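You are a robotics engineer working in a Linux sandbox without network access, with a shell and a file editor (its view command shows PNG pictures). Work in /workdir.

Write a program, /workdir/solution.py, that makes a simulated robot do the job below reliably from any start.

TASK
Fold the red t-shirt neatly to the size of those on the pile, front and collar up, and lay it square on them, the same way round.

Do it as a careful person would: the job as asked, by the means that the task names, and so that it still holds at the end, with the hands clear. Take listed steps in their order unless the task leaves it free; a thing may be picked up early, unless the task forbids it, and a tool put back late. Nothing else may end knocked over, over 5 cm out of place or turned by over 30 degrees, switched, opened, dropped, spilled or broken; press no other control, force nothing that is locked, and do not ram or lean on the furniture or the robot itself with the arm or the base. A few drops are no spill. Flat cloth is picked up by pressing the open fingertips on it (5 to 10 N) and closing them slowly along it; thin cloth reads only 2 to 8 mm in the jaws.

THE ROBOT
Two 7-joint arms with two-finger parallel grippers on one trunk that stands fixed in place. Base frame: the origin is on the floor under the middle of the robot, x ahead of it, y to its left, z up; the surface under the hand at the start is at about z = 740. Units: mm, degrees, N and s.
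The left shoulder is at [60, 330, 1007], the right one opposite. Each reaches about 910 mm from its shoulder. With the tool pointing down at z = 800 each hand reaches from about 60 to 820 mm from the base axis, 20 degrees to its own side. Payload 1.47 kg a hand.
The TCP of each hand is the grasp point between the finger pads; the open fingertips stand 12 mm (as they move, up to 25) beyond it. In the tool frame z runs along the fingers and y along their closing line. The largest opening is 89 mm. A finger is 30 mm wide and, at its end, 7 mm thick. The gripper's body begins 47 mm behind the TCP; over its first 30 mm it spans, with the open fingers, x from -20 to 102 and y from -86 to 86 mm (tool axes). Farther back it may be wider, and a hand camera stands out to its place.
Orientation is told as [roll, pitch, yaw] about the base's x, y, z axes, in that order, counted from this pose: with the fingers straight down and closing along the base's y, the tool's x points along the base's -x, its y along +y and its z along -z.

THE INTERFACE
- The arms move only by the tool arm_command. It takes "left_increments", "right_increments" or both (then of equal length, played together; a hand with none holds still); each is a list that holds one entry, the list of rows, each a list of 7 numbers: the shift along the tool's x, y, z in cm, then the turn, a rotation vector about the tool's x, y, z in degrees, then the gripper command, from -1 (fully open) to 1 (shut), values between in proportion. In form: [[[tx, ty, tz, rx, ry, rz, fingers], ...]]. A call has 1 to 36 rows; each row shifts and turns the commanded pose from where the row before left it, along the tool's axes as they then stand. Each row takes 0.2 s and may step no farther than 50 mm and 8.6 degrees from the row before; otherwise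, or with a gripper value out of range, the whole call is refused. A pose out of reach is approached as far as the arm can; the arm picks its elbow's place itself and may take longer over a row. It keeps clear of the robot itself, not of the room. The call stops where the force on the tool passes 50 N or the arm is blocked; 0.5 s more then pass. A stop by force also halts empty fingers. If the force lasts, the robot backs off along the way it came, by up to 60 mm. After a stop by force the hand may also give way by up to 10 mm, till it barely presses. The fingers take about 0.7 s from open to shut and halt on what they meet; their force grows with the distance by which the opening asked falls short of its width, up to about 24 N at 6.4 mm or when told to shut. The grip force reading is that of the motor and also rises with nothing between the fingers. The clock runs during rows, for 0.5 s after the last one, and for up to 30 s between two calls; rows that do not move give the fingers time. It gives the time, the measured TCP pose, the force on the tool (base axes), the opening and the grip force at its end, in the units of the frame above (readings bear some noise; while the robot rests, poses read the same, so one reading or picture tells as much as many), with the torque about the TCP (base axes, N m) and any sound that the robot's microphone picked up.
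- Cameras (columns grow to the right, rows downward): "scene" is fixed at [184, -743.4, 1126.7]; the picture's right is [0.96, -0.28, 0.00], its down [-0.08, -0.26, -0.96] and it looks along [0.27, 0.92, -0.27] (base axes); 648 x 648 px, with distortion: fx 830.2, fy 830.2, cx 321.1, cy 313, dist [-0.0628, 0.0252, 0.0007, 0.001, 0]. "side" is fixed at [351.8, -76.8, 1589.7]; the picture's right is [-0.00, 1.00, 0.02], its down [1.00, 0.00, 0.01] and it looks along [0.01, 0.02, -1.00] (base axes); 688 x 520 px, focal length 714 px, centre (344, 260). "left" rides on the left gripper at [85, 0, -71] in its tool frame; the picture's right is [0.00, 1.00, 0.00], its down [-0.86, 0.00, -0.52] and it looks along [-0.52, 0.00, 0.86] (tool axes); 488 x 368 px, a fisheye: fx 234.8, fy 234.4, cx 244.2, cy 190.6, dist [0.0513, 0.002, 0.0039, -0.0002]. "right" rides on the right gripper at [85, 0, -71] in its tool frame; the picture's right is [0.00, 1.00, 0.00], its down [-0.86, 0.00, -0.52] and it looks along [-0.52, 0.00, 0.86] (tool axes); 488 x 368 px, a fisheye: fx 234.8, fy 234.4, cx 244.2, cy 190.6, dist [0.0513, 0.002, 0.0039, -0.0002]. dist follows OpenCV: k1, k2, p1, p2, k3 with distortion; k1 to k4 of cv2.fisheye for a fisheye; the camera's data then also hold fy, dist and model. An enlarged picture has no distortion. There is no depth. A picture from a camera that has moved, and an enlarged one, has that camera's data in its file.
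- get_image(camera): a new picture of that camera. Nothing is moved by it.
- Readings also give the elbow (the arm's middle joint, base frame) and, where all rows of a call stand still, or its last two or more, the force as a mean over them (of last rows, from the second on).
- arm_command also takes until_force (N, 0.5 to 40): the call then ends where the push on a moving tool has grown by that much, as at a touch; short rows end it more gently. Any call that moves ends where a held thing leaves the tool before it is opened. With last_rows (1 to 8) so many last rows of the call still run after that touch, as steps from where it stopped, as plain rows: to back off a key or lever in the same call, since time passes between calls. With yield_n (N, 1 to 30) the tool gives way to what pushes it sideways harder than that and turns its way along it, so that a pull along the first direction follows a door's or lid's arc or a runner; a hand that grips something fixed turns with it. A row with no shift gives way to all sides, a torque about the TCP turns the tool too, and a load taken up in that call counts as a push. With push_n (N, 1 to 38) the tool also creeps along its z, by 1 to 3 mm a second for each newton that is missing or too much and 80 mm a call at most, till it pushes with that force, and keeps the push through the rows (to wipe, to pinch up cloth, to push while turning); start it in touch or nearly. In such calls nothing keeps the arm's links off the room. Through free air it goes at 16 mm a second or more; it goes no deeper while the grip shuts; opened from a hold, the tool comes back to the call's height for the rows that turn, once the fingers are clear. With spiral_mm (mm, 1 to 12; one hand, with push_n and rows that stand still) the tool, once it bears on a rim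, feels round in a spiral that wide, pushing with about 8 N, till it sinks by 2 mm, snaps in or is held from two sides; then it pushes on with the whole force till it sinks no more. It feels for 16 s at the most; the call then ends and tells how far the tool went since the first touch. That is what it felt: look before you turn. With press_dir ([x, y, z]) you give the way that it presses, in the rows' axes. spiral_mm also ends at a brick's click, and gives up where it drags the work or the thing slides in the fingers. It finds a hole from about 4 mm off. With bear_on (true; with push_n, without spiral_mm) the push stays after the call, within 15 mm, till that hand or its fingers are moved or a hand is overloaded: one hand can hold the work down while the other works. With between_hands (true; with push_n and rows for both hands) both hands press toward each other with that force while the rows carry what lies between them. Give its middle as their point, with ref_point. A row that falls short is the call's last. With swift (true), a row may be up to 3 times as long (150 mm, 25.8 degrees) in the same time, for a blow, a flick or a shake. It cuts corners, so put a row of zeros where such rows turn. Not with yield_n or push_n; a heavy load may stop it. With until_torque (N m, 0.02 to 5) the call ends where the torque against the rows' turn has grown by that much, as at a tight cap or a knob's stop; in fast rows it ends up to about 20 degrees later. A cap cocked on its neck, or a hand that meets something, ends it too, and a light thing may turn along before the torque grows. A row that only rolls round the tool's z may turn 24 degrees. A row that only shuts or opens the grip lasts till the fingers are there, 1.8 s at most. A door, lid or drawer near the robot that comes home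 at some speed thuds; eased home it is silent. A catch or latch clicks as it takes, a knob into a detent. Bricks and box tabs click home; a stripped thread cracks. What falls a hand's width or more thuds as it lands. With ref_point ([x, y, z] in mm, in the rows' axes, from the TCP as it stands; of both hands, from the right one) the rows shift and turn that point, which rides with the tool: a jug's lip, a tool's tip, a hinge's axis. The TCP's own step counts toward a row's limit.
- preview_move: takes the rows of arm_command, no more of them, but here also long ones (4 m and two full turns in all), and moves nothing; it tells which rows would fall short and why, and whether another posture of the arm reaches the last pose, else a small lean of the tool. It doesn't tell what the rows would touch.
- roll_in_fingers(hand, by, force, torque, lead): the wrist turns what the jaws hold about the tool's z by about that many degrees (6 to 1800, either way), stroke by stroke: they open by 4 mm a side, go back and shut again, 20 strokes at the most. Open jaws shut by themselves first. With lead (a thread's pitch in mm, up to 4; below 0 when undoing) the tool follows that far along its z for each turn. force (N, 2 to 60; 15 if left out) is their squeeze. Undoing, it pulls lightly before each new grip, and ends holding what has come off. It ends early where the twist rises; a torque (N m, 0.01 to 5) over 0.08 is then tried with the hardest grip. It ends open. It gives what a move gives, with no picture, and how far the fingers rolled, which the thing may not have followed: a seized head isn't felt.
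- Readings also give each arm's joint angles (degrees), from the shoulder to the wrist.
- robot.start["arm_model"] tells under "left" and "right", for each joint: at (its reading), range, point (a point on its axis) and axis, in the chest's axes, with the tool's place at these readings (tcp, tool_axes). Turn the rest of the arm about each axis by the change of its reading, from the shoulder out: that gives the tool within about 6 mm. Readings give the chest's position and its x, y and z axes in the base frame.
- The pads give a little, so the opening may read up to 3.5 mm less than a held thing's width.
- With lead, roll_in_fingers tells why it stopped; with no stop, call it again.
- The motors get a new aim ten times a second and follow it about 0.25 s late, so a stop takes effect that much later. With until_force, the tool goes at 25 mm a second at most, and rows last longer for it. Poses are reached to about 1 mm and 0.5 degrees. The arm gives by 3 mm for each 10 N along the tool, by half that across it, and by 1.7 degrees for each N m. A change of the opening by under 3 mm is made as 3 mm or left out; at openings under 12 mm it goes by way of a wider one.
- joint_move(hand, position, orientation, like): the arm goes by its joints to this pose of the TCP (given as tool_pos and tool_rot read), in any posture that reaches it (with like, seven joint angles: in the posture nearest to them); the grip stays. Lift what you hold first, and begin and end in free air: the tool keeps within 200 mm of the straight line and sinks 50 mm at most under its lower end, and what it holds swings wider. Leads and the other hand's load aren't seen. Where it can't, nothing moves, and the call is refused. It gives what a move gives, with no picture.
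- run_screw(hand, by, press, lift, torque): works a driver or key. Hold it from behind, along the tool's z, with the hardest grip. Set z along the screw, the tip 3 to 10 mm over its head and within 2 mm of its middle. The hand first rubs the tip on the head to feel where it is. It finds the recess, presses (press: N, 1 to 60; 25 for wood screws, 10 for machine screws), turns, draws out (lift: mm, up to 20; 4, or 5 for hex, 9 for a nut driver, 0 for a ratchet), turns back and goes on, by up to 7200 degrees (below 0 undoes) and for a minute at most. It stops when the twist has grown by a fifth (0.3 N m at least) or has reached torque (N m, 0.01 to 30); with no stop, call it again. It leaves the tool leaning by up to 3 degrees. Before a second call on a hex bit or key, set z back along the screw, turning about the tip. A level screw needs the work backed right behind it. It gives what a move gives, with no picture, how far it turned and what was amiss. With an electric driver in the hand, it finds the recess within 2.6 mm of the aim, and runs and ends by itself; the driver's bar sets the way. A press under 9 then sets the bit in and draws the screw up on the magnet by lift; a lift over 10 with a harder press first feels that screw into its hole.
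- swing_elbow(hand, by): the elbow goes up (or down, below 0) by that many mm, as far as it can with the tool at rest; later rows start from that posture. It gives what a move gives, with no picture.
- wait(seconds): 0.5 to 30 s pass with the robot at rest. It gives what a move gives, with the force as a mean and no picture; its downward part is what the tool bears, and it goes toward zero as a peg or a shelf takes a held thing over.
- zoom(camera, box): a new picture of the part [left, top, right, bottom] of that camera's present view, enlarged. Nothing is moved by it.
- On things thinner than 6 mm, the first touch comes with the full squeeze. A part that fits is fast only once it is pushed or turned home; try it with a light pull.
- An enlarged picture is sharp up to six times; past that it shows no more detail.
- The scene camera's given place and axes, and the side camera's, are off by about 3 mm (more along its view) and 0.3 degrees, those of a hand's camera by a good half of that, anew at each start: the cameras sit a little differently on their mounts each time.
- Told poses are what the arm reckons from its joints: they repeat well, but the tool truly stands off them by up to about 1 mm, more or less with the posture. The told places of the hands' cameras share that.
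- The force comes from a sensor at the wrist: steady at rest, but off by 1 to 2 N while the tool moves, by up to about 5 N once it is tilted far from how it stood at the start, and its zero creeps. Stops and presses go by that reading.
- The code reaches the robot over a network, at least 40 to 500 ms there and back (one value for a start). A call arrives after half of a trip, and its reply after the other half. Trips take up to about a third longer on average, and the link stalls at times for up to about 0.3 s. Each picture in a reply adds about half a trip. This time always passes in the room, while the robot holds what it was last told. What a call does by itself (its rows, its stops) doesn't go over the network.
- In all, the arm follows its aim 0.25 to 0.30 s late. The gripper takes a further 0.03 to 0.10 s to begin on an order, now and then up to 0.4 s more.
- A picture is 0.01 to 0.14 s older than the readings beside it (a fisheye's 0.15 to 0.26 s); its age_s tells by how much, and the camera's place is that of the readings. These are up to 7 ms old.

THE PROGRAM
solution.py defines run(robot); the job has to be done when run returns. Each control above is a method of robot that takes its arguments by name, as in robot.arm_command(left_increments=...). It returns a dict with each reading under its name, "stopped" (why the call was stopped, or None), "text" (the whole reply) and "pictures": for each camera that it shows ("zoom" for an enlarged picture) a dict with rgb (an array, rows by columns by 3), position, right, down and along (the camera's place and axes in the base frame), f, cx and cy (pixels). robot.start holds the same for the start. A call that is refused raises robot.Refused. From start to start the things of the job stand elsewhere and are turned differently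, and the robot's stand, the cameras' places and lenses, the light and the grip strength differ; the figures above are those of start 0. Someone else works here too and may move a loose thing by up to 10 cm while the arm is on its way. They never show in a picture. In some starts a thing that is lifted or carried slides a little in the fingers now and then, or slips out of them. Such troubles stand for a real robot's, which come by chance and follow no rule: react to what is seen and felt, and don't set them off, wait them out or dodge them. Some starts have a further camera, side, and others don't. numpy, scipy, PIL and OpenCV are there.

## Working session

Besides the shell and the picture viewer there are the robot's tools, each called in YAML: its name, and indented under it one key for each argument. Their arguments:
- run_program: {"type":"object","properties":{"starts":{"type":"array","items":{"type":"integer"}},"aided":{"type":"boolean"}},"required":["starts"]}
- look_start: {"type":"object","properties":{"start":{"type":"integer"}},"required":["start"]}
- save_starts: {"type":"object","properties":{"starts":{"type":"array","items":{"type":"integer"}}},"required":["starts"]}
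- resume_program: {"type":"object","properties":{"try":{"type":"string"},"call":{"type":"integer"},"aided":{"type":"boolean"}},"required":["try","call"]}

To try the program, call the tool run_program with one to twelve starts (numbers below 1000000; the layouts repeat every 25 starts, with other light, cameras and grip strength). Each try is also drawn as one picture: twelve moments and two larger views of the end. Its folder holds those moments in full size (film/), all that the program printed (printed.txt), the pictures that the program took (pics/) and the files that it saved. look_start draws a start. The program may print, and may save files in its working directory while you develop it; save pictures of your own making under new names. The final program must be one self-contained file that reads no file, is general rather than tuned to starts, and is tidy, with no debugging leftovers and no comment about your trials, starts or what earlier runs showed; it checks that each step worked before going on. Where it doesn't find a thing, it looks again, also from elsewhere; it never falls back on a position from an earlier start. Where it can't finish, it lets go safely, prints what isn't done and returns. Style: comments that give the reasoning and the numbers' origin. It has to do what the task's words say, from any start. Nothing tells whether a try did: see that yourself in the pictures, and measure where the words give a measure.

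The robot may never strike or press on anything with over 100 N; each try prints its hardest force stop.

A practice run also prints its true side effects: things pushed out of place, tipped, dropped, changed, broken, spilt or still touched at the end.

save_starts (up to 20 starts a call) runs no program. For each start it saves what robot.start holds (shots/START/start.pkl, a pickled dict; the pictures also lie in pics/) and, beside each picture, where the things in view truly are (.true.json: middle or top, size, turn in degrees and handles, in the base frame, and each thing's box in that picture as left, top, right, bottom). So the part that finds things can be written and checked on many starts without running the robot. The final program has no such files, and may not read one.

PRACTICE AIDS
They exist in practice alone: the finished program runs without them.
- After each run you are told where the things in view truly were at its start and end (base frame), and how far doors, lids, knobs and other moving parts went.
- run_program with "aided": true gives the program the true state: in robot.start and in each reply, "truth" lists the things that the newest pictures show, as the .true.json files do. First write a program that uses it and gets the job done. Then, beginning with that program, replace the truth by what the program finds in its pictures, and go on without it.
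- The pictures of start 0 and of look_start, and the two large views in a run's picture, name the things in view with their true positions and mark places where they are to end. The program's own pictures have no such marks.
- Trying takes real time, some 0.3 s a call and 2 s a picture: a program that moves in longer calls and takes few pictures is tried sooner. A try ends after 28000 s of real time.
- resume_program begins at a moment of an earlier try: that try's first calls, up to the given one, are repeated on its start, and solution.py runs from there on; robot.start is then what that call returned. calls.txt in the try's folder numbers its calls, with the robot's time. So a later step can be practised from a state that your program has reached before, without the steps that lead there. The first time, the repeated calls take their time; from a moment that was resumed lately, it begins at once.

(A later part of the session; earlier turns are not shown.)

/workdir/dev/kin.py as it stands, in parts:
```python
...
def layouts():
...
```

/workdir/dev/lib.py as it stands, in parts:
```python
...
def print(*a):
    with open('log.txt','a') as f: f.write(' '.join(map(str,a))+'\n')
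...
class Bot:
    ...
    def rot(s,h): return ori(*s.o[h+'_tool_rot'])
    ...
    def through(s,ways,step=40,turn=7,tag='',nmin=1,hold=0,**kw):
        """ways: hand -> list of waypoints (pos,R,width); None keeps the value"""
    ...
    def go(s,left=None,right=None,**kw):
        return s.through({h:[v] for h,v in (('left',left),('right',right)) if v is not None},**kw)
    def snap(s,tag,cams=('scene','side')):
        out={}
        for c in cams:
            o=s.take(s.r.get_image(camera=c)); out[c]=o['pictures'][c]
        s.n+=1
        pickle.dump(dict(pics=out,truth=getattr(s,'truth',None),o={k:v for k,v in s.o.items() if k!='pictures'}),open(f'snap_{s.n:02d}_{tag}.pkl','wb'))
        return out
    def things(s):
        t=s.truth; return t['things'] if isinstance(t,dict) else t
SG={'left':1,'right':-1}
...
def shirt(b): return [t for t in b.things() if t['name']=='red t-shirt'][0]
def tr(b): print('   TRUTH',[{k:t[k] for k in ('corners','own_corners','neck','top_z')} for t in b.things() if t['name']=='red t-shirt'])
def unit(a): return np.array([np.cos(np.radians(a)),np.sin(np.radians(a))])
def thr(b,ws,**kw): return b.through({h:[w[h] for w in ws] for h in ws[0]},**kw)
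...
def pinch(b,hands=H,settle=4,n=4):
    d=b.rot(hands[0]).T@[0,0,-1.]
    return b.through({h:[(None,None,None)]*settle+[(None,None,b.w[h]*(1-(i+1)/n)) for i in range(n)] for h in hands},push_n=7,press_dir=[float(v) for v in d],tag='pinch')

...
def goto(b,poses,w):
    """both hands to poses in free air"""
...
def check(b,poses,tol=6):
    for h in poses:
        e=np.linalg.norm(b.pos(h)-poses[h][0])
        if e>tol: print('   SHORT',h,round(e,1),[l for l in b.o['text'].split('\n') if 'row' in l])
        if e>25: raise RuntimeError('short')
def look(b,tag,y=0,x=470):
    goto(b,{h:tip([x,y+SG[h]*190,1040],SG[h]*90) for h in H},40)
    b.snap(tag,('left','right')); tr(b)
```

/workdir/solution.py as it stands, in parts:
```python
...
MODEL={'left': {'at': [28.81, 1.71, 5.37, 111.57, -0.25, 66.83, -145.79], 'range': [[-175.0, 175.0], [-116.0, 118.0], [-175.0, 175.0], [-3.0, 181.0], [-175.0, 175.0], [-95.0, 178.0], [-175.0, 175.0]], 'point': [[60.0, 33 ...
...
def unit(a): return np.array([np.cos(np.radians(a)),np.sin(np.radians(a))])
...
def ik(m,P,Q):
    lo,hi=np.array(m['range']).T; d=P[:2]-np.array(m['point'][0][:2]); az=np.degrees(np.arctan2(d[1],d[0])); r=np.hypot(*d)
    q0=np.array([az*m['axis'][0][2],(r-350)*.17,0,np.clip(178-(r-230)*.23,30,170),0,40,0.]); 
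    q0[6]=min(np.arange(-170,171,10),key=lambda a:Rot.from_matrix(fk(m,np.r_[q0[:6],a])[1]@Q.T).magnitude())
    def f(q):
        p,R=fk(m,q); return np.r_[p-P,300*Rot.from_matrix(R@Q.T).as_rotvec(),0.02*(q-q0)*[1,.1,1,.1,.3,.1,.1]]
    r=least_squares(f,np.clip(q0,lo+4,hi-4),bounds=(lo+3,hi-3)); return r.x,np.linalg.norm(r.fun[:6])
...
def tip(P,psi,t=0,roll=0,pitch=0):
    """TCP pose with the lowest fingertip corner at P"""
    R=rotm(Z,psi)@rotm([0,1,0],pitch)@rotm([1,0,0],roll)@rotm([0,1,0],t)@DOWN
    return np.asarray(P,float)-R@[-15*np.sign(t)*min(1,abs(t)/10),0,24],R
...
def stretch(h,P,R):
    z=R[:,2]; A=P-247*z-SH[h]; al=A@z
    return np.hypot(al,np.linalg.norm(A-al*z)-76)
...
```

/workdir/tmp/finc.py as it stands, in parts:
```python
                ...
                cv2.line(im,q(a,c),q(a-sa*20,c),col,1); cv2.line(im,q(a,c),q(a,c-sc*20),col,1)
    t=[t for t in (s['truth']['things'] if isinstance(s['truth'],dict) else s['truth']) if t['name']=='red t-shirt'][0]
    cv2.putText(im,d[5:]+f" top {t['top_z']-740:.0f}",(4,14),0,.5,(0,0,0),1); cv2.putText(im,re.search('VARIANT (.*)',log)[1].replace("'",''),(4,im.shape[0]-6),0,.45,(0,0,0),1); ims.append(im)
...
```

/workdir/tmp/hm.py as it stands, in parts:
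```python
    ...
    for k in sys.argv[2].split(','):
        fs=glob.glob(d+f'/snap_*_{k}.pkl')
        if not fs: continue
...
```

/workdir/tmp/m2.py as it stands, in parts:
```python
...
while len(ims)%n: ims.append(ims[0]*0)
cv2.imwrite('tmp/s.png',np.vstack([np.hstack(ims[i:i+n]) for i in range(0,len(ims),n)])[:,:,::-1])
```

View /workdir/tmp/o.png

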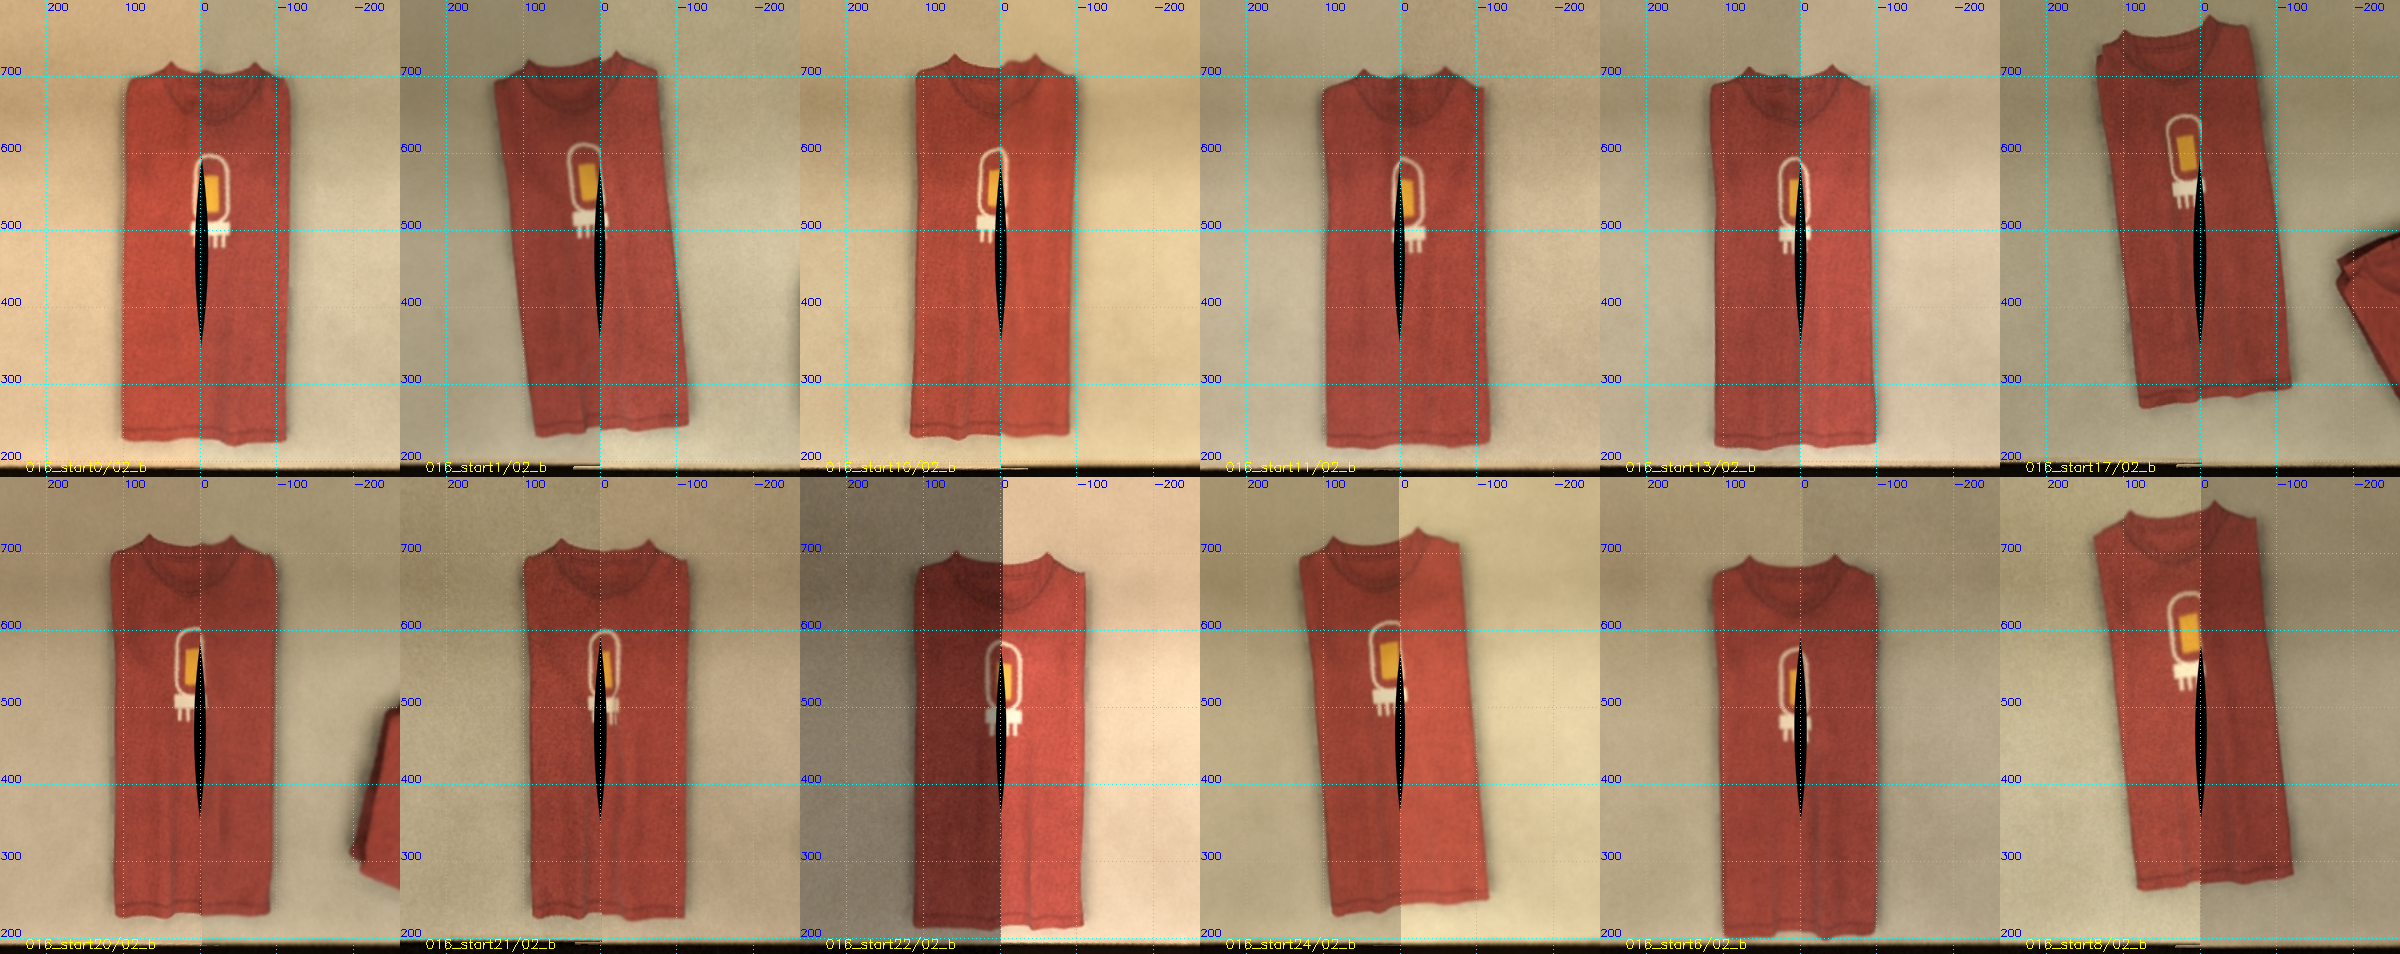

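```bash
cd /workdir; python - <<'E'
import glob,pickle,numpy as np,cv2
ims=[]
for d in sorted(glob.glob('runs/016_*'),key=lambda d:int(d.split('start')[1])):
    out=d[5:]
    for k in ('b','ccarry','c'):
        s=pickle.load(open(glob.glob(d+f'/snap_*_{k}.pkl')[0],'rb')); T=s['truth']['things'] if isinstance(s['truth'],dict) else s['truth']
        t=[t for t in T if t['name']=='red t-shirt'][0]; f=lambda p:str((np.array(p)-[480,20,740]).round().astype(int).tolist()).replace(' ','')
        if k!='b': out+=f' {k} hem '+' '.join(map(f,t['own_corners'][:2]))+' slv '+' '.join(map(f,t['own_corners'][2:]))
        if k=='ccarry':
            im=s['pics']['scene']['rgb']; im=cv2.resize(im,None,fx=460/im.shape[0],fy=460/im.shape[0]); c=np.zeros((460,480,3),'u1'); c[:,:min(480,im.shape[1])]=im[:,max(0,(im.shape[1]-480)//2):][:,:480]; cv2.putText(c,d[9:],(4,16),0,.6,(0,255,255),2); ims.append(c)
    print(out)
cv2.imwrite('tmp/s.png',np.vstack([np.hstack(ims[i:i+4]) for i in (0,4,8)])[:,:,::-1])
E
```

```text
016_start0 ccarry hem [111,46,30] [122,-41,31] slv [201,-4,326] [188,10,345] c hem [100,67,12] [97,-52,7] slv [-48,-51,9] [-20,60,9]
016_start1 ccarry hem [108,43,34] [110,-47,30] slv [186,-10,320] [203,-8,345] c hem [111,64,9] [106,-72,9] slv [-46,-73,9] [-16,59,9]
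016_start6 ccarry hem [114,50,29] [121,-54,30] slv [169,0,324] [200,-5,332] c hem [113,67,11] [108,-67,15] slv [-60,-49,7] [-35,52,9]
016_start8 ccarry hem [118,45,32] [116,-55,30] slv [190,-10,324] [199,2,333] c hem [106,61,13] [101,-56,10] slv [-49,-66,9] [-44,57,9]
016_start10 ccarry hem [131,60,36] [127,-51,32] slv [200,-12,334] [203,1,337] c hem [99,90,8] [101,-67,10] slv [-43,-58,9] [-26,71,9]
016_start11 ccarry hem [104,49,29] [115,-61,33] slv [202,-6,323] [205,-2,346] c hem [117,62,11] [116,-70,9] slv [-42,-62,9] [-18,65,9]
016_start13 ccarry hem [101,52,31] [113,-49,31] slv [201,-11,320] [169,-7,320] c hem [94,63,6] [103,-53,8] slv [-56,-59,9] [-49,60,9]
016_start17 ccarry hem [121,49,32] [117,-34,29] slv [184,7,327] [205,0,326] c hem [106,86,9] [104,-68,7] slv [-43,-48,9] [-53,67,10]
016_start20 ccarry hem [127,56,33] [123,-35,32] slv [195,-9,343] [193,-7,329] c hem [106,97,11] [94,-70,8] slv [-21,-68,9] [-48,72,13]
016_start21 ccarry hem [119,56,31] [105,-53,29] slv [206,-17,334] [205,-9,334] c hem [103,67,6] [95,-92,11] slv [-28,-85,9] [-46,50,13]
016_start22 ccarry hem [108,60,33] [118,-46,33] slv [177,2,321] [185,-2,346] c hem [115,67,8] [103,-71,8] slv [-48,-58,9] [-26,69,12]
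016_start24 ccarry hem [119,55,34] [124,-39,33] slv [183,4,328] [202,3,325] c hem [101,63,5] [97,-77,12] slv [-43,-45,7] [-49,55,13]
```

View /workdir/tmp/s.png

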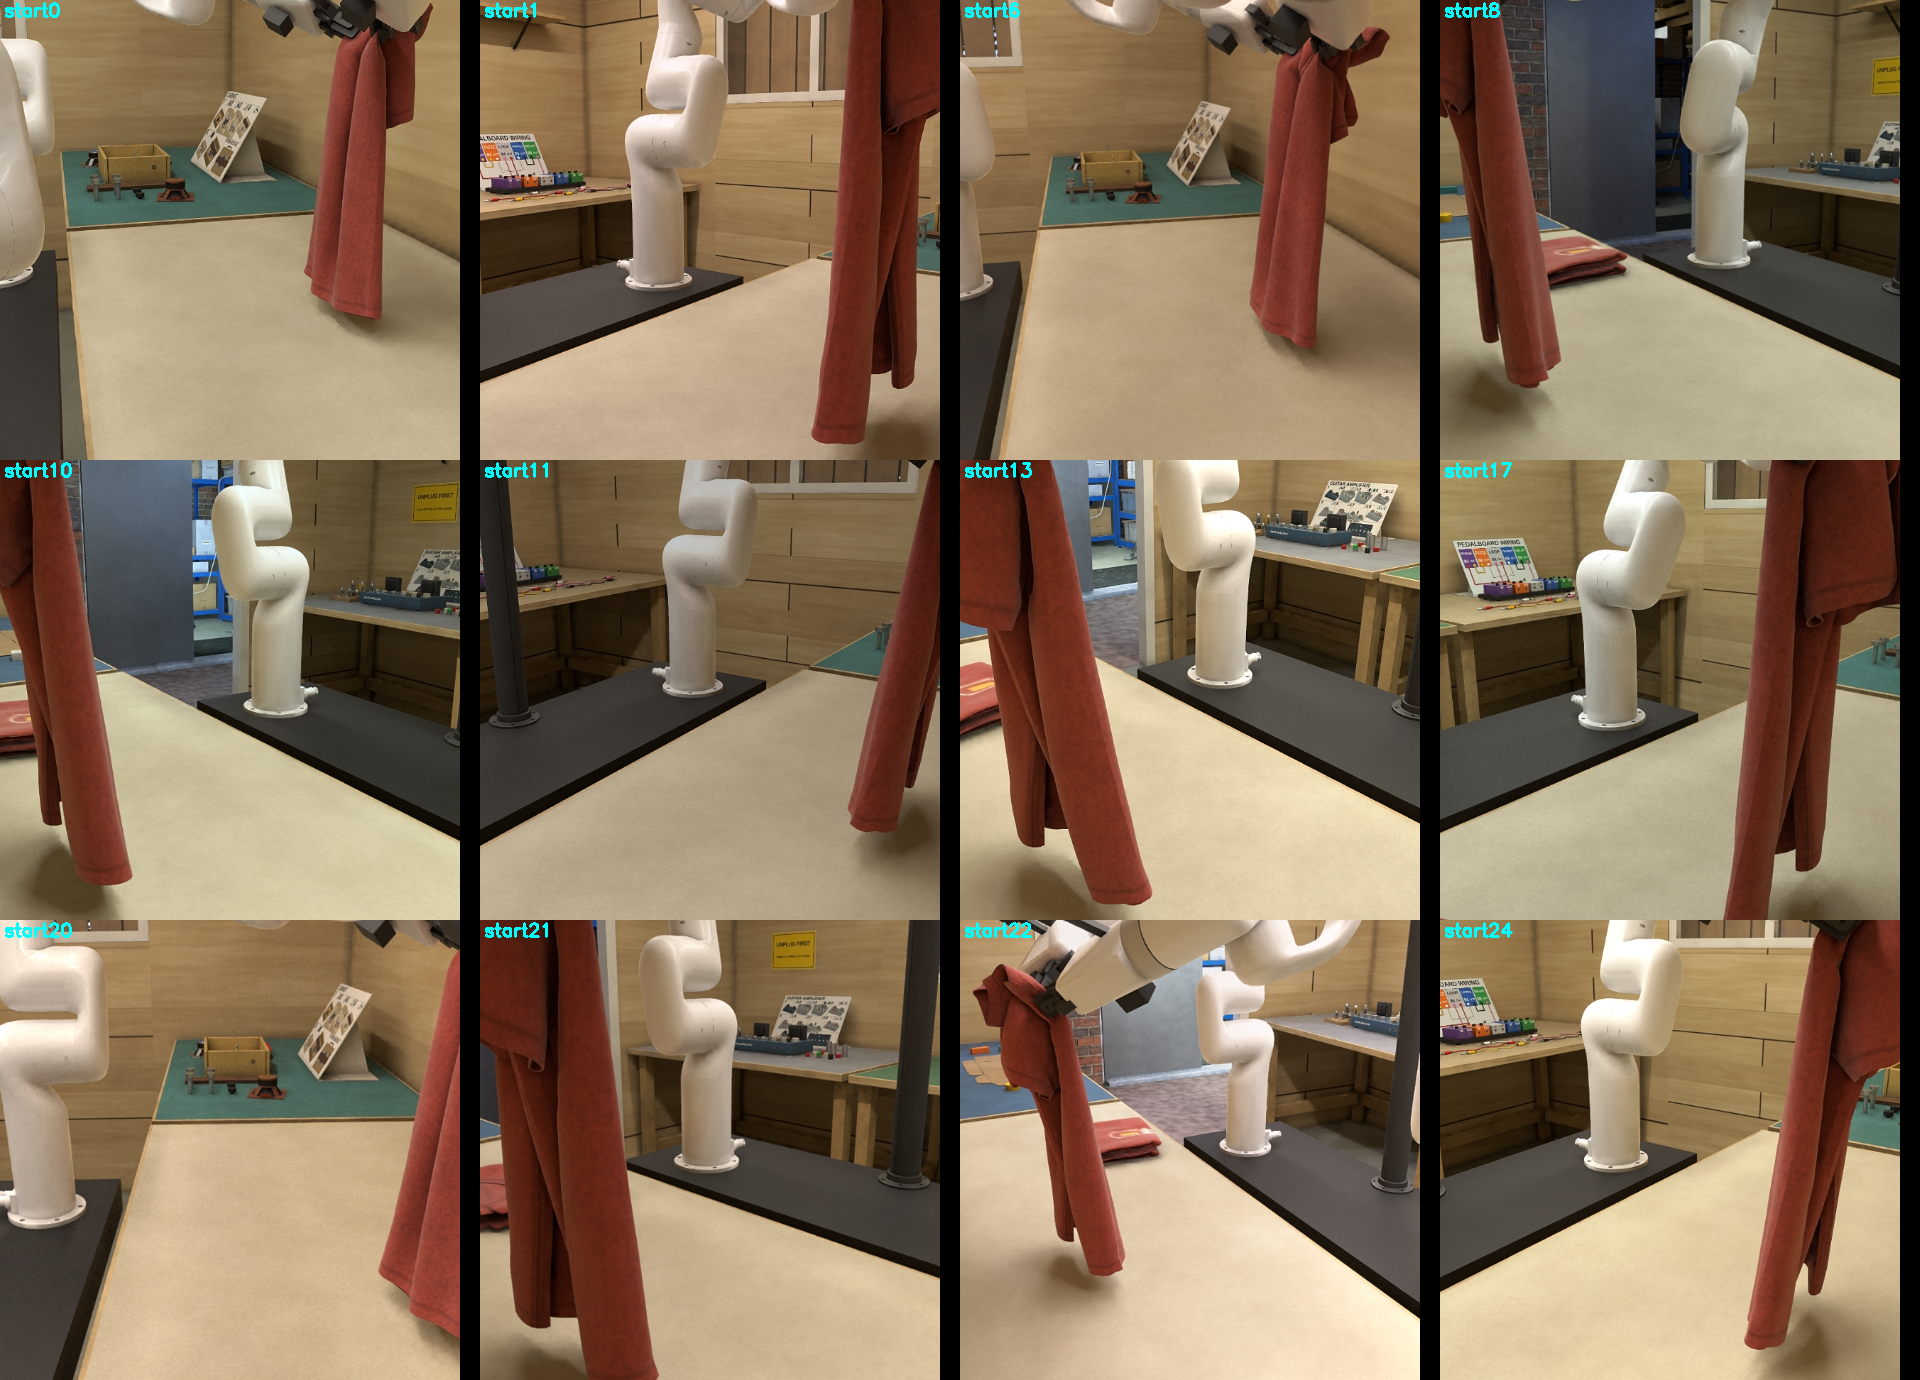

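```bash
cd /workdir; cat > tmp/k4.py <<'E'
import sys; sys.path.insert(0,'.'); sys.path.insert(0,'dev')
import solution as S, numpy as np, kin
for i,(s,p) in enumerate(kin.layouts()):
    c=np.array(p[0]['centre'][:2]); py=p[0]['yaw']+90; out=[]
    for a in (0,-15):
      for pitch in (0,15,30):
        o=np.r_[c+a*S.unit(py)+80*S.unit(py+90),805]
        r=next((r for r in range(0,91) if S.stretch('left',*S.tip(o,py+180,0,roll=r,pitch=pitch))<635),None); out.append(r)
    P,R=S.tip(np.r_[c-80*S.unit(py+90),805],py+180,0,roll=-10,pitch=15); q,e=S.ik(S.MODEL['right'],P,R)
    print(i,c,py,out,'right q4',q[3].round(),round(e,1))
E
python tmp/k4.py
```

```text
0 [ 465. -513.] -7.0 [65, 44, 31, 54, 38, 26] right q4 133.0 0.0
1 [ 344. -378.] 0.0 [0, 0, 0, 0, 0, 0] right q4 166.0 0.0
2 [ 404. -424.] 2.0 [12, 5, 0, 10, 4, 0] right q4 150.0 0.0
3 [ 432. -365.] -11.0 [6, 0, 0, 3, 0, 0] right q4 158.0 0.0
4 [ 440. -375.] 12.0 [4, 0, 0, 3, 0, 0] right q4 144.0 0.0
5 [ 415. -363.] -4.0 [2, 0, 0, 0, 0, 0] right q4 158.0 0.0
6 [ 455. -434.] 0.0 [22, 13, 6, 19, 11, 5] right q4 141.0 0.0
7 [ 450. -340.] 9.0 [0, 0, 0, 0, 0, 0] right q4 147.0 0.0
8 [ 372. -420.] 9.0 [6, 3, 1, 6, 2, 1] right q4 152.0 0.0
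9 [ 423. -411.] 1.0 [12, 4, 0, 10, 3, 0] right q4 149.0 0.0
10 [ 546. -434.] -15.0 [None, None, 20, None, 38, 14] right q4 133.0 0.0
11 [ 432. -511.] 14.0 [33, 30, 28, 32, 29, 28] right q4 128.0 0.0
12 [ 426. -341.] -14.0 [1, 0, 0, 0, 0, 0] right q4 162.0 0.0
13 [ 521. -482.] 10.0 [42, 35, 30, 39, 33, 28] right q4 118.0 0.0
14 [ 544. -336.] 19.0 [9, 5, 2, 8, 4, 1] right q4 124.0 0.0
15 [ 433. -437.] 24.0 [15, 14, 16, 14, 15, 16] right q4 133.0 0.0
16 [ 423. -307.] 9.0 [0, 0, 0, 0, 0, 0] right q4 154.0 0.0
17 [ 392. -316.] 27.0 [0, 0, 0, 0, 0, 0] right q4 151.0 0.0
18 [ 414. -414.] -18.0 [21, 3, 0, 16, 0, 0] right q4 159.0 0.0
19 [ 344. -318.] 3.0 [0, 0, 0, 0, 0, 0] right q4 171.0 0.0
20 [ 375. -321.] -16.0 [0, 0, 0, 0, 0, 0] right q4 174.0 0.0
21 [ 374. -400.] -16.0 [8, 0, 0, 5, 0, 0] right q4 166.0 0.0
22 [ 361. -476.] -4.0 [20, 13, 7, 19, 11, 6] right q4 152.0 0.0
23 [ 479. -378.] 14.0 [9, 5, 2, 8, 4, 1] right q4 136.0 0.0
24 [ 508. -425.] 4.0 [27, 18, 11, 24, 16, 9] right q4 131.0 0.0
```

```bash
cd /workdir; cat > dev/e15.py <<'E'
def under_plan(hem,yaw,s,drag,cs,ch):
    u=np.r_[unit(yaw),0]; v=s*np.r_[unit(yaw+90),0]; o=np.r_[hem,740]
    far,near=('left','right') if s>0 else ('right','left'); c0=cs
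    def W(c,z,w,st=0): return {far:(*tip(o+(455+st)*u+c*v+z*Z,yaw+180,22,roll=s*30*np.clip((z-20)/150,0,1)),w),near:(*tip(o+(22-st)*u+(c+ch-cs)*v+z*Z,yaw+180,0),w)}
    c1=c0-18+drag; top=min(c1-185,60)
    return dict(pre=W(c0,110,40),over=[W(c0,11,40)],
      lift=[W(c0+(top-c0)*f,z,0,1) for f,z in ((.08,30),(.45,100),(1,175))],
      lay=[W(top+d,z,0,1) for d,z in ((25,143),(150,28),(175,9))]+[W(c1,6,0,1)],
      up=[W(c1+4,50,25),W(c1+4,110,25)])
SH={'left':np.array([60,330,1007.]),'right':np.array([60,-330,1007.])}
def stretch(h,P,R):
    z=R[:,2]; A=P-247*z-SH[h]; al=A@z
    return np.hypot(al,np.linalg.norm(A-al*z)-76)
def pair(c,yaw,z,half,w,roll,pitch,give=4,back=0):
    v=np.r_[unit(yaw+90),0]; o=np.r_[c,z]; out={}
    for h in H:
        for r in np.arange(roll,76,1.):
            P,R=tip(o+SG[h]*(half-give*np.sin(np.radians(r)))*v,yaw+180,0,roll=SG[h]*r,pitch=pitch)
            if stretch(h,P,R)<632: break
        if abs(pitch)>0 and w>0 and back==0: pass
        out[h]=(P-back*R[:,2],R,w)
    return out
def c_plan(neck,yaw,half,pile,pyaw,V,ztop=740):
    back,roll,pitch,pend,wo=V['back'],V['roll'],V['pitch'],V['pend'],V['open']
    g=neck-back*unit(yaw); L=484-back; e=118-back; Q=lambda a:pile+a*unit(pyaw); hs=V['span']/2; ht=half-2; ah=V['ah']; re=V['rend']; k=V['keep']; D=ah+106-10
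    T=lambda a,z,hf,r,p,w=0,back=0:pair(Q(a),pyaw,ztop+z,hf,w,r,p,back=back)
    return dict(pre=pair(g,yaw,850,half+15,wo,0,0),over=[pair(g,yaw,790,half,wo,0,0),pair(g,yaw,757,half,wo,0,0)],
      lift=[pair(g-5*unit(yaw),yaw,785,ht,0,15,10),pair(g-50*unit(yaw),yaw,900,ht,0,35,pitch*.7),T(ah-60,L+10,hs,roll,pitch)],
      carry=[T(ah,L+20,hs,roll,pitch)],
      hem=[T(ah,L-10,hs,roll,pitch),T(ah-45,L-42,hs,roll,pitch*.85),T(ah-135,L-126,(hs*k+ht*(1-k)),roll,pitch*.45),T(-106,L-D,ht,35,10)],
      lay=[T(-96,L-D-30,ht,30,12),T(e-55,72,ht,re,pend),T(e-14,32,ht,re,pend),T(e,V['zend'],ht,re,pend)],
      spread=[T(e,V['zend'],ht,re,pend,V['wo'])],
      up=[T(e,V['zend'],ht,re,pend,V['wo'],50),T(e-30,140,ht+40,re,pend,V['wo'])])
def t_plan(neck,yaw,length,pile,pyaw,V,ztop=781):
    back,half,wo,pp,pe,re=V['back2'],V['half2'],V['open2'],V['pp'],V['pe'],V['re2']
    g=neck-back*unit(yaw); e=length/2-3-back; Q=lambda a:pile+a*unit(pyaw); ht=half-V['slack']
    T=lambda a,z,r,p,w=0,st=0,back=0:pair(Q(a),pyaw,ztop+z,ht+st,w,r,p,give=6,back=back)
    return dict(pre=pair(g,yaw,860,half+15,wo,0,pp),over=[pair(g,yaw,800,half,wo,0,pp),pair(g,yaw,765+15*np.sin(np.radians(pp)),half,wo,0,pp)],
      lift=[pair(g,yaw,785,ht,0,re/2,(pe+pp)/2),pair(g-20*unit(yaw),yaw,930,ht,0,re,pe)],
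      carry=[T(e-45,150,re,pe)],
      lay=[T(e-40,90,re,pe),T(e-12,40,re,pe),T(e,V['zend2'],re,pe)],
      spread=[T(e,V['zend2'],re,pe,V['wo2'],V['out'])],
      up=[T(e,V['zend2'],re,pe,V['wo2'],V['out'],55),T(e-30,150,re,pe,V['wo2'],40)])
def pinch2(b,n=4):
    d=[float(v) for v in b.rot('left').T@[0,0,-1.]]; d[1]=0
    for i in range(3):
        o=b.through({h:[(None,None,None)]*4 for h in H},push_n=7,press_dir=d,tag='touch')
        if min(o[h+'_ft_force'][2] for h in H)>4: break
    return b.through({h:[(None,None,b.w[h]*(1-(i+1)/n)) for i in range(n)] for h in H},push_n=7,press_dir=d,tag='pinch')
def do(b,pl,wo=25):
    goto(b,{h:pl['pre'][h][:2] for h in pl['pre']},40)
    thr(b,pl['over'],hold=2,tag='over'); check(b,pl['over'][-1])
    sn=pl.get('snap')
    pinch2(b) if sn else pinch(b,H,settle=4)
    for k in ('lift','carry','hem','lay'):
        if k not in pl: continue
        thr(b,pl[k],step=25,hold=3 if k=='carry' else 1,tag=k); check(b,pl[k][-1],10)
        if sn and k in ('carry',) or sn=='t' and k=='lift': b.snap(sn+k,('scene','right')); tr(b)
    if sn: thr(b,pl['spread'],nmin=4,hold=1,tag='spread')
    else: b.go(left=(None,None,wo),right=(None,None,wo),nmin=2,hold=1,tag='open')
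    thr(b,pl['up'],tag='up')
def ang(v): return np.degrees(np.arctan2(v[1],v[0]))
D=dict(back=80,half=84,roll=50,pitch=50,pend=30,rend=20,open=44,span=64,cs=112,ch=98,ah=110,keep=.6,zend=22,wo=44,back2=115,half2=86,open2=50,pp=0,pe=25,re2=10,slack=5,zend2=22,wo2=44,out=0)
VAR={(227,-90):dict(pe=30),(238,50):dict(pe=30,back2=125,ch=92),(222,-16):dict(pp=20,pe=30,ch=104),(224,-66):dict(pe=10,keep=1),(238,42):dict(back2=100,ch=92,keep=1),(206,44):dict(pe=15,re2=0,ch=104,keep=1),
     (234,54):dict(pe=0,re2=0),(238,134):dict(pe=10,half2=80),(210,-8):dict(half2=94,ch=92),(271,32):dict(slack=10,out=10,ch=104),(227,10):dict(pe=15,zend2=14,wo2=50,half2=90),(266,144):dict(back2=130,re2=25,keep=1)}
def variant(hem): return {**D,**VAR[min(VAR,key=lambda k:np.linalg.norm(hem-k))]}
def run(robot):
    b=Bot(robot)
    oc=np.array(shirt(b)['own_corners'])[:,:2]; hem=(oc[0]+oc[1])/2; v=oc[0]-oc[1]; yaw=ang(v)-90
    pl=max([t for t in b.things() if t['name']!='red t-shirt'],key=lambda t:t['centre'][2]); pile=np.array(pl['centre'][:2]); pyaw=pl['yaw']+90
    V=variant(hem); print('VARIANT',{k:v for k,v in V.items() if D[k]!=v}); print('PILE',pile[0],pile[1],pyaw)
    y=(hem+240*unit(yaw))[1]; s=-1 if y>0 else 1
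    do(b,under_plan(hem,yaw,s,max(abs(y),25),V['cs'],V['ch']))
    look(b,'a')
    oc=np.array(shirt(b)['own_corners'])[:,:2]; corner=oc[1 if s>0 else 0]; neck=np.array(shirt(b)['neck'][:2])
    yaw=ang(neck-corner)-s*ang([484,182.5]); hem=corner+s*182.5*unit(yaw+90)
    do(b,under_plan(hem,yaw,-s,8,V['cs'],V['ch']))
    look(b,'b')
    cs=np.array(shirt(b)['corners'])[:,:2]; cs=cs[np.argsort(cs[:,0])]; neck=np.array(shirt(b)['neck'][:2]); hem=cs[:2].mean(0); yaw=ang(neck-hem)
    pl=c_plan(neck,yaw,V['half'],np.array([480.,20]),0,V); pl['snap']='c'
    do(b,pl)
    goto(b,{'left':tip([450,330,1040],90),'right':tip([480,65,1020],-90)},40)
    b.snap('c',('right',)); tr(b)
    cs=np.array(shirt(b)['corners'])[:,:2]; cs=cs[np.argsort(cs[:,0])]; neck=np.array(shirt(b)['neck'][:2]); fold=cs[:2].mean(0); yaw=ang(neck-fold)
    pl=t_plan(neck,yaw,np.linalg.norm(neck-fold)+4,pile,pyaw,V); pl['snap']='t'
    do(b,pl)
    goto(b,{'left':tip([450,250,1040],90),'right':tip([pile[0],pile[1]+45,1060],-90)},40)
    b.snap('d',('right',)); tr(b)
    goto(b,{'left':tip([pile[0],pile[1]+210,840],95,78)},40); b.snap('e',('left',))
E
cat dev/lib.py dev/e15.py > solution.py; python -c "import solution"
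```

```text
(no output)
```

run_program:
  starts: [0,10,13,11,24,6,1,20,22,8,21,17]
  aided: true

```text
start 0: the program ran to its end; ended at 171 s after 64 calls; force stops 0; side effects: none; picture: runs/017_start0/film.png
truly, at the start (base frame, mm): red t-shirt middle [487.0, -90.0, 742.0], its own corners (two of the hem, then the upper outer ends) [[227.0, 92.0, 742.0], [227.0, -272.0, 743.0], [614.0, -364.0, 743.0], [614.0, 185.0, 743.0]], the middle of its top edge [711.0, -90.0, 742.0], 100% lying open; folded red t-shirt middle [465.0, -513.0, 771.0], turned -97.0 degrees; folded red t-shirt middle [474.0, -516.0, 750.0], turned -100.0 degrees
truly, at the end (base frame, mm): red t-shirt middle [446.0, -528.0, 800.0], its own corners (two of the hem, then the upper outer ends) [[510.0, -488.0, 792.0], [525.0, -597.0, 786.0], [412.0, -601.0, 799.0], [480.0, -446.0, 782.0]], the middle of its top edge [555.0, -535.0, 783.0], 27% lying open; folded red t-shirt middle [465.0, -513.0, 771.0], turned -97.0 degrees; folded red t-shirt middle [474.0, -516.0, 750.0], turned -100.0 degrees

start 10: the program ran to its end; ended at 153 s after 63 calls; force stops 0; side effects: none; picture: runs/017_start10/film.png
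truly, at the start (base frame, mm): red t-shirt middle [498.0, 42.0, 742.0], its own corners (two of the hem, then the upper outer ends) [[244.0, 233.0, 742.0], [233.0, -132.0, 743.0], [616.0, -236.0, 743.0], [634.0, 312.0, 743.0]], the middle of its top edge [722.0, 35.0, 742.0], 100% lying open; folded red t-shirt middle [546.0, -434.0, 771.0], turned -105.0 degrees; folded red t-shirt middle [556.0, -436.0, 750.0], turned -107.0 degrees
truly, at the end (base frame, mm): red t-shirt middle [502.0, -400.0, 788.0], its own corners (two of the hem, then the upper outer ends) [[455.0, -238.0, 747.0], [503.0, -281.0, 757.0], [502.0, -513.0, 782.0], [541.0, -343.0, 785.0]], the middle of its top edge [585.0, -444.0, 783.0], 31% lying open; folded red t-shirt middle [546.0, -434.0, 771.0], turned -105.0 degrees; folded red t-shirt middle [556.0, -436.0, 750.0], turned -107.0 degrees

start 13: the program ran to its end; ended at 144 s after 61 calls; force stops 0; side effects: none; picture: runs/017_start13/film.png
truly, at the start (base frame, mm): red t-shirt middle [482.0, -8.0, 742.0], its own corners (two of the hem, then the upper outer ends) [[217.0, 167.0, 742.0], [228.0, -198.0, 743.0], [618.0, -278.0, 743.0], [600.0, 271.0, 743.0]], the middle of its top edge [706.0, 0.0, 742.0], 100% lying open; folded red t-shirt middle [521.0, -482.0, 771.0], turned -80.0 degrees; folded red t-shirt middle [533.0, -470.0, 750.0], turned -83.0 degrees
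truly, at the end (base frame, mm): red t-shirt middle [492.0, -466.0, 797.0], its own corners (two of the hem, then the upper outer ends) [[527.0, -354.0, 768.0], [464.0, -368.0, 754.0], [505.0, -571.0, 782.0], [484.0, -401.0, 811.0]], the middle of its top edge [599.0, -476.0, 783.0], 26% lying open; folded red t-shirt middle [521.0, -482.0, 771.0], turned -80.0 degrees; folded red t-shirt middle [533.0, -470.0, 750.0], turned -83.0 degrees

start 11: the program ran to its end; ended at 151 s after 64 calls; force stops 0; side effects: none; picture: runs/017_start11/film.png
truly, at the start (base frame, mm): red t-shirt middle [484.0, -63.0, 742.0], its own corners (two of the hem, then the upper outer ends) [[222.0, 117.0, 742.0], [226.0, -248.0, 743.0], [614.0, -336.0, 743.0], [608.0, 213.0, 743.0]], the middle of its top edge [708.0, -60.0, 742.0], 100% lying open; folded red t-shirt middle [432.0, -511.0, 771.0], turned -76.0 degrees; folded red t-shirt middle [442.0, -498.0, 750.0], turned -79.0 degrees
truly, at the end (base frame, mm): red t-shirt middle [398.0, -486.0, 792.0], its own corners (two of the hem, then the upper outer ends) [[379.0, -332.0, 753.0], [404.0, -382.0, 757.0], [426.0, -622.0, 780.0], [404.0, -432.0, 790.0]], the middle of its top edge [489.0, -492.0, 783.0], 29% lying open; folded red t-shirt middle [432.0, -511.0, 771.0], turned -76.0 degrees; folded red t-shirt middle [442.0, -498.0, 750.0], turned -79.0 degrees

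start 24: the program ran to its end; ended at 153 s after 64 calls; force stops 0; side effects: none; picture: runs/017_start24/film.png
truly, at the start (base frame, mm): red t-shirt middle [496.0, 65.0, 742.0], its own corners (two of the hem, then the upper outer ends) [[221.0, 223.0, 742.0], [254.0, -140.0, 743.0], [647.0, -197.0, 743.0], [598.0, 350.0, 743.0]], the middle of its top edge [719.0, 85.0, 742.0], 100% lying open; folded red t-shirt middle [508.0, -425.0, 771.0], turned -86.0 degrees; folded red t-shirt middle [519.0, -418.0, 750.0], turned -89.0 degrees
truly, at the end (base frame, mm): red t-shirt middle [498.0, -428.0, 798.0], its own corners (two of the hem, then the upper outer ends) [[593.0, -341.0, 791.0], [593.0, -474.0, 784.0], [470.0, -509.0, 791.0], [485.0, -357.0, 790.0]], the middle of its top edge [611.0, -418.0, 783.0], 27% lying open; folded red t-shirt middle [508.0, -425.0, 771.0], turned -86.0 degrees; folded red t-shirt middle [519.0, -418.0, 750.0], turned -89.0 degrees

start 6: the program ran to its end; ended at 173 s after 64 calls; force stops 0; side effects: none; picture: runs/017_start6/film.png
truly, at the start (base frame, mm): red t-shirt middle [465.0, 47.0, 742.0], its own corners (two of the hem, then the upper outer ends) [[203.0, 226.0, 742.0], [208.0, -139.0, 743.0], [596.0, -225.0, 743.0], [588.0, 324.0, 742.0]], the middle of its top edge [689.0, 51.0, 742.0], 100% lying open; folded red t-shirt middle [455.0, -434.0, 771.0], turned -90.0 degrees; folded red t-shirt middle [464.0, -430.0, 750.0], turned -92.0 degrees
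truly, at the end (base frame, mm): red t-shirt middle [441.0, -434.0, 797.0], its own corners (two of the hem, then the upper outer ends) [[537.0, -369.0, 786.0], [524.0, -483.0, 786.0], [436.0, -525.0, 799.0], [447.0, -371.0, 790.0]], the middle of its top edge [561.0, -432.0, 783.0], 28% lying open; folded red t-shirt middle [455.0, -434.0, 771.0], turned -90.0 degrees; folded red t-shirt middle [464.0, -430.0, 750.0], turned -92.0 degrees

start 1: the program ran to its end; ended at 175 s after 63 calls; force stops 0; side effects: none; picture: runs/017_start1/film.png
truly, at the start (base frame, mm): red t-shirt middle [492.0, 83.0, 742.0], its own corners (two of the hem, then the upper outer ends) [[214.0, 236.0, 742.0], [254.0, -127.0, 743.0], [648.0, -176.0, 743.0], [588.0, 370.0, 743.0]], the middle of its top edge [715.0, 108.0, 742.0], 100% lying open; folded red t-shirt middle [344.0, -378.0, 771.0], turned -90.0 degrees; folded red t-shirt middle [353.0, -375.0, 750.0], turned -93.0 degrees
truly, at the end (base frame, mm): red t-shirt middle [319.0, -356.0, 790.0], its own corners (two of the hem, then the upper outer ends) [[324.0, -219.0, 750.0], [382.0, -280.0, 792.0], [313.0, -475.0, 786.0], [342.0, -292.0, 787.0]], the middle of its top edge [435.0, -379.0, 783.0], 33% lying open; folded red t-shirt middle [344.0, -378.0, 771.0], turned -90.0 degrees; folded red t-shirt middle [353.0, -375.0, 750.0], turned -93.0 degrees

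start 20: the program ran to its end; ended at 152 s after 64 calls; force stops 0; side effects: none; picture: runs/017_start20/film.png
truly, at the start (base frame, mm): red t-shirt middle [497.0, 132.0, 742.0], its own corners (two of the hem, then the upper outer ends) [[239.0, 317.0, 742.0], [236.0, -48.0, 743.0], [621.0, -144.0, 743.0], [626.0, 405.0, 743.0]], the middle of its top edge [721.0, 130.0, 742.0], 100% lying open; folded red t-shirt middle [375.0, -321.0, 771.0], turned -106.0 degrees; folded red t-shirt middle [385.0, -321.0, 750.0], turned -109.0 degrees
truly, at the end (base frame, mm): red t-shirt middle [355.0, -318.0, 800.0], its own corners (two of the hem, then the upper outer ends) [[445.0, -266.0, 794.0], [396.0, -403.0, 788.0], [311.0, -354.0, 791.0], [389.0, -260.0, 797.0]], the middle of its top edge [478.0, -353.0, 783.0], 29% lying open; folded red t-shirt middle [375.0, -321.0, 771.0], turned -106.0 degrees; folded red t-shirt middle [385.0, -321.0, 750.0], turned -109.0 degrees

start 22: the program ran to its end; ended at 135 s after 63 calls; force stops 0; side effects: none; picture: runs/017_start22/film.png
truly, at the start (base frame, mm): red t-shirt middle [470.0, -11.0, 742.0], its own corners (two of the hem, then the upper outer ends) [[212.0, 174.0, 742.0], [209.0, -191.0, 743.0], [595.0, -286.0, 743.0], [599.0, 262.0, 743.0]], the middle of its top edge [694.0, -13.0, 742.0], 100% lying open; folded red t-shirt middle [361.0, -476.0, 771.0], turned -94.0 degrees; folded red t-shirt middle [371.0, -477.0, 750.0], turned -97.0 degrees
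truly, at the end (base frame, mm): red t-shirt middle [337.0, -445.0, 790.0], its own corners (two of the hem, then the upper outer ends) [[334.0, -298.0, 750.0], [382.0, -343.0, 765.0], [314.0, -556.0, 783.0], [383.0, -386.0, 791.0]], the middle of its top edge [430.0, -472.0, 785.0], 32% lying open; folded red t-shirt middle [361.0, -476.0, 771.0], turned -94.0 degrees; folded red t-shirt middle [371.0, -477.0, 750.0], turned -97.0 degrees

start 8: the program ran to its end; ended at 155 s after 64 calls; force stops 0; side effects: none; picture: runs/017_start8/film.png
truly, at the start (base frame, mm): red t-shirt middle [529.0, 61.0, 742.0], its own corners (two of the hem, then the upper outer ends) [[251.0, 214.0, 742.0], [291.0, -149.0, 743.0], [685.0, -198.0, 743.0], [625.0, 348.0, 742.0]], the middle of its top edge [752.0, 86.0, 742.0], 100% lying open; folded red t-shirt middle [372.0, -420.0, 771.0], turned -81.0 degrees; folded red t-shirt middle [384.0, -409.0, 750.0], turned -84.0 degrees
truly, at the end (base frame, mm): red t-shirt middle [358.0, -420.0, 799.0], its own corners (two of the hem, then the upper outer ends) [[445.0, -332.0, 792.0], [460.0, -474.0, 787.0], [363.0, -501.0, 790.0], [351.0, -338.0, 804.0]], the middle of its top edge [473.0, -416.0, 783.0], 28% lying open; folded red t-shirt middle [372.0, -420.0, 771.0], turned -81.0 degrees; folded red t-shirt middle [384.0, -409.0, 750.0], turned -84.0 degrees

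start 21: the program ran to its end; ended at 169 s after 63 calls; force stops 0; side effects: none; picture: runs/017_start21/film.png
truly, at the start (base frame, mm): red t-shirt middle [487.0, 10.0, 742.0], its own corners (two of the hem, then the upper outer ends) [[227.0, 192.0, 742.0], [227.0, -172.0, 743.0], [614.0, -264.0, 743.0], [614.0, 285.0, 743.0]], the middle of its top edge [711.0, 10.0, 742.0], 100% lying open; folded red t-shirt middle [374.0, -400.0, 771.0], turned -106.0 degrees; folded red t-shirt middle [383.0, -400.0, 750.0], turned -109.0 degrees
truly, at the end (base frame, mm): red t-shirt middle [349.0, -365.0, 788.0], its own corners (two of the hem, then the upper outer ends) [[353.0, -194.0, 746.0], [428.0, -281.0, 768.0], [345.0, -482.0, 783.0], [396.0, -332.0, 790.0]], the middle of its top edge [436.0, -414.0, 783.0], 32% lying open; folded red t-shirt middle [374.0, -400.0, 771.0], turned -106.0 degrees; folded red t-shirt middle [383.0, -400.0, 750.0], turned -109.0 degrees

start 17: the program ran to its end; ended at 154 s after 63 calls; force stops 0; side effects: none; picture: runs/017_start17/film.png
truly, at the start (base frame, mm): red t-shirt middle [525.0, 170.0, 742.0], its own corners (two of the hem, then the upper outer ends) [[248.0, 325.0, 742.0], [285.0, -38.0, 743.0], [679.0, -90.0, 743.0], [623.0, 456.0, 743.0]], the middle of its top edge [748.0, 193.0, 742.0], 100% lying open; folded red t-shirt middle [392.0, -316.0, 771.0], turned -63.0 degrees; folded red t-shirt middle [399.0, -308.0, 750.0], turned -66.0 degrees
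truly, at the end (base frame, mm): red t-shirt middle [369.0, -306.0, 794.0], its own corners (two of the hem, then the upper outer ends) [[379.0, -167.0, 752.0], [451.0, -224.0, 792.0], [426.0, -388.0, 782.0], [318.0, -245.0, 789.0]], the middle of its top edge [415.0, -306.0, 791.0], 29% lying open; folded red t-shirt middle [392.0, -316.0, 771.0], turned -63.0 degrees; folded red t-shirt middle [399.0, -308.0, 750.0], turned -66.0 degrees
```

```bash
cd /workdir; python tmp/finc.py 017; cp tmp/o.png tmp/o2.png; python tmp/fin.py 017 1.3 >/dev/null; cat > tmp/w2.py <<'E'
import sys,glob,re
for d in sorted(glob.glob(f'runs/{sys.argv[1]}_*'),key=lambda d:int(d.split('start')[1])):
    L=open(d+'/log.txt').read().split('\n'); out=[]
    for i,l in enumerate(L):
        m=re.match(r'\[(%s)\]'%sys.argv[2].replace(',','|'),l)
        if m: out.append(m[1][:2]+' '+'/'.join(re.search(r' w ([\d.]+)',L[i+k])[1] for k in (1,2))+' F%.0f'%((float(re.search(r'F \[\S+, (\S+),',L[i+2])[1])-float(re.search(r'F \[\S+, (\S+),',L[i+1])[1]))/2))
    print(d[9:],' | '.join(out[-int(sys.argv[3]):]))
E
python tmp/w2.py 017 pinch,lift,lay 6
```

```text
017_start0 corners [(-121, 106), (-114, -95), (110, -95), (104, 105)] neck [116, 8] top 50.0
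017_start1 corners [(-127, 108), (-128, -93), (100, -102), (103, 105)] neck [115, 6] top 41.0
017_start6 corners [(-128, 107), (-123, -105), (102, -103), (98, 101)] neck [115, 1] top 42.0
017_start8 corners [(-121, 106), (-121, -95), (99, -108), (108, 98)] neck [118, 0] top 49.0
017_start10 corners [(-118, 108), (-124, -90), (99, -102), (97, 107)] neck [116, 1] top 42.0
017_start11 corners [(-123, 100), (-126, -110), (100, -109), (98, 105)] neck [115, 0] top 41.0
017_start13 corners [(-117, 118), (-122, -93), (101, -99), (106, 111)] neck [120, 5] top 44.0
017_start17 corners [(-121, 111), (-123, -100), (98, -108), (107, 95)] neck [116, -2] top 44.0
017_start20 corners [(-124, 114), (-124, -99), (103, -95), (103, 106)] neck [118, 6] top 42.0
017_start21 corners [(-123, 106), (-124, -97), (105, -96), (103, 105)] neck [116, 7] top 42.0
017_start22 corners [(-120, -96), (92, -117), (110, 95), (-123, 104)] neck [117, -8] top 44.0
017_start24 corners [(-114, 108), (-122, -93), (100, -95), (102, 97)] neck [111, -4] top 46.0
start0 pi 7.2/6.8 F6 | li 6.4/6.0 F-1 | la 6.8/5.2 F5 | pi 8.0/12.8 F7 | li 7.6/12.0 F6 | la 7.2/12.0 F3
start1 pi 6.8/7.6 F6 | li 6.1/4.8 F-1 | la 6.5/4.8 F4 | pi 7.6/8.0 F8 | li 7.2/7.6 F8 | la 7.2/7.6 F10
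start6 pi 6.8/7.6 F7 | li 6.0/6.0 F0 | la 6.0/6.0 F4 | pi 8.4/9.6 F6 | li 8.0/9.2 F6 | la 7.6/9.2 F5
start8 pi 7.2/6.7 F7 | li 6.4/6.4 F-2 | la 6.4/6.4 F6 | pi 12.5/8.7 F7 | li 11.6/8.4 F3 | la 11.6/8.1 F1
start10 pi 6.5/7.3 F5 | li 5.2/5.2 F-0 | la 5.2/5.2 F4 | pi 8.1/8.1 F6 | li 6.8/6.8 F3 | la 6.5/6.8 F2
start11 pi 6.6/6.6 F5 | li 5.9/5.9 F0 | la 5.9/5.9 F3 | pi 8.2/7.0 F6 | li 7.0/6.2 F4 | la 7.0/6.2 F2
start13 pi 6.8/6.4 F6 | li 6.0/5.2 F-0 | la 6.4/5.2 F4 | pi 8.0/7.6 F6 | li 7.6/7.2 F4 | la 7.2/6.8 F2
start17 pi 7.4/5.9 F4 | li 6.2/4.3 F-1 | la 6.2/4.3 F4 | pi 5.9/8.2 F6 | li 3.9/7.4 F4 | la 3.9/7.4 F2
start20 pi 6.8/6.5 F5 | li 6.5/4.9 F1 | la 5.9/4.9 F4 | pi 9.2/8.4 F8 | li 8.4/8.4 F8 | la 8.1/8.4 F7
start21 pi 7.6/7.6 F7 | li 6.8/6.0 F0 | la 6.8/6.0 F3 | pi 6.5/8.8 F5 | li 4.3/8.4 F5 | la 4.0/7.9 F3
start22 pi 6.9/7.2 F6 | li 6.0/6.0 F0 | la 6.0/6.3 F4 | pi 8.7/7.2 F7 | li 7.5/6.3 F4 | la 7.5/6.0 F3
start24 pi 6.9/6.3 F5 | li 6.3/5.1 F0 | la 6.3/5.1 F4 | pi 8.1/8.1 F6 | li 6.9/7.2 F6 | la 6.9/7.2 F4
```

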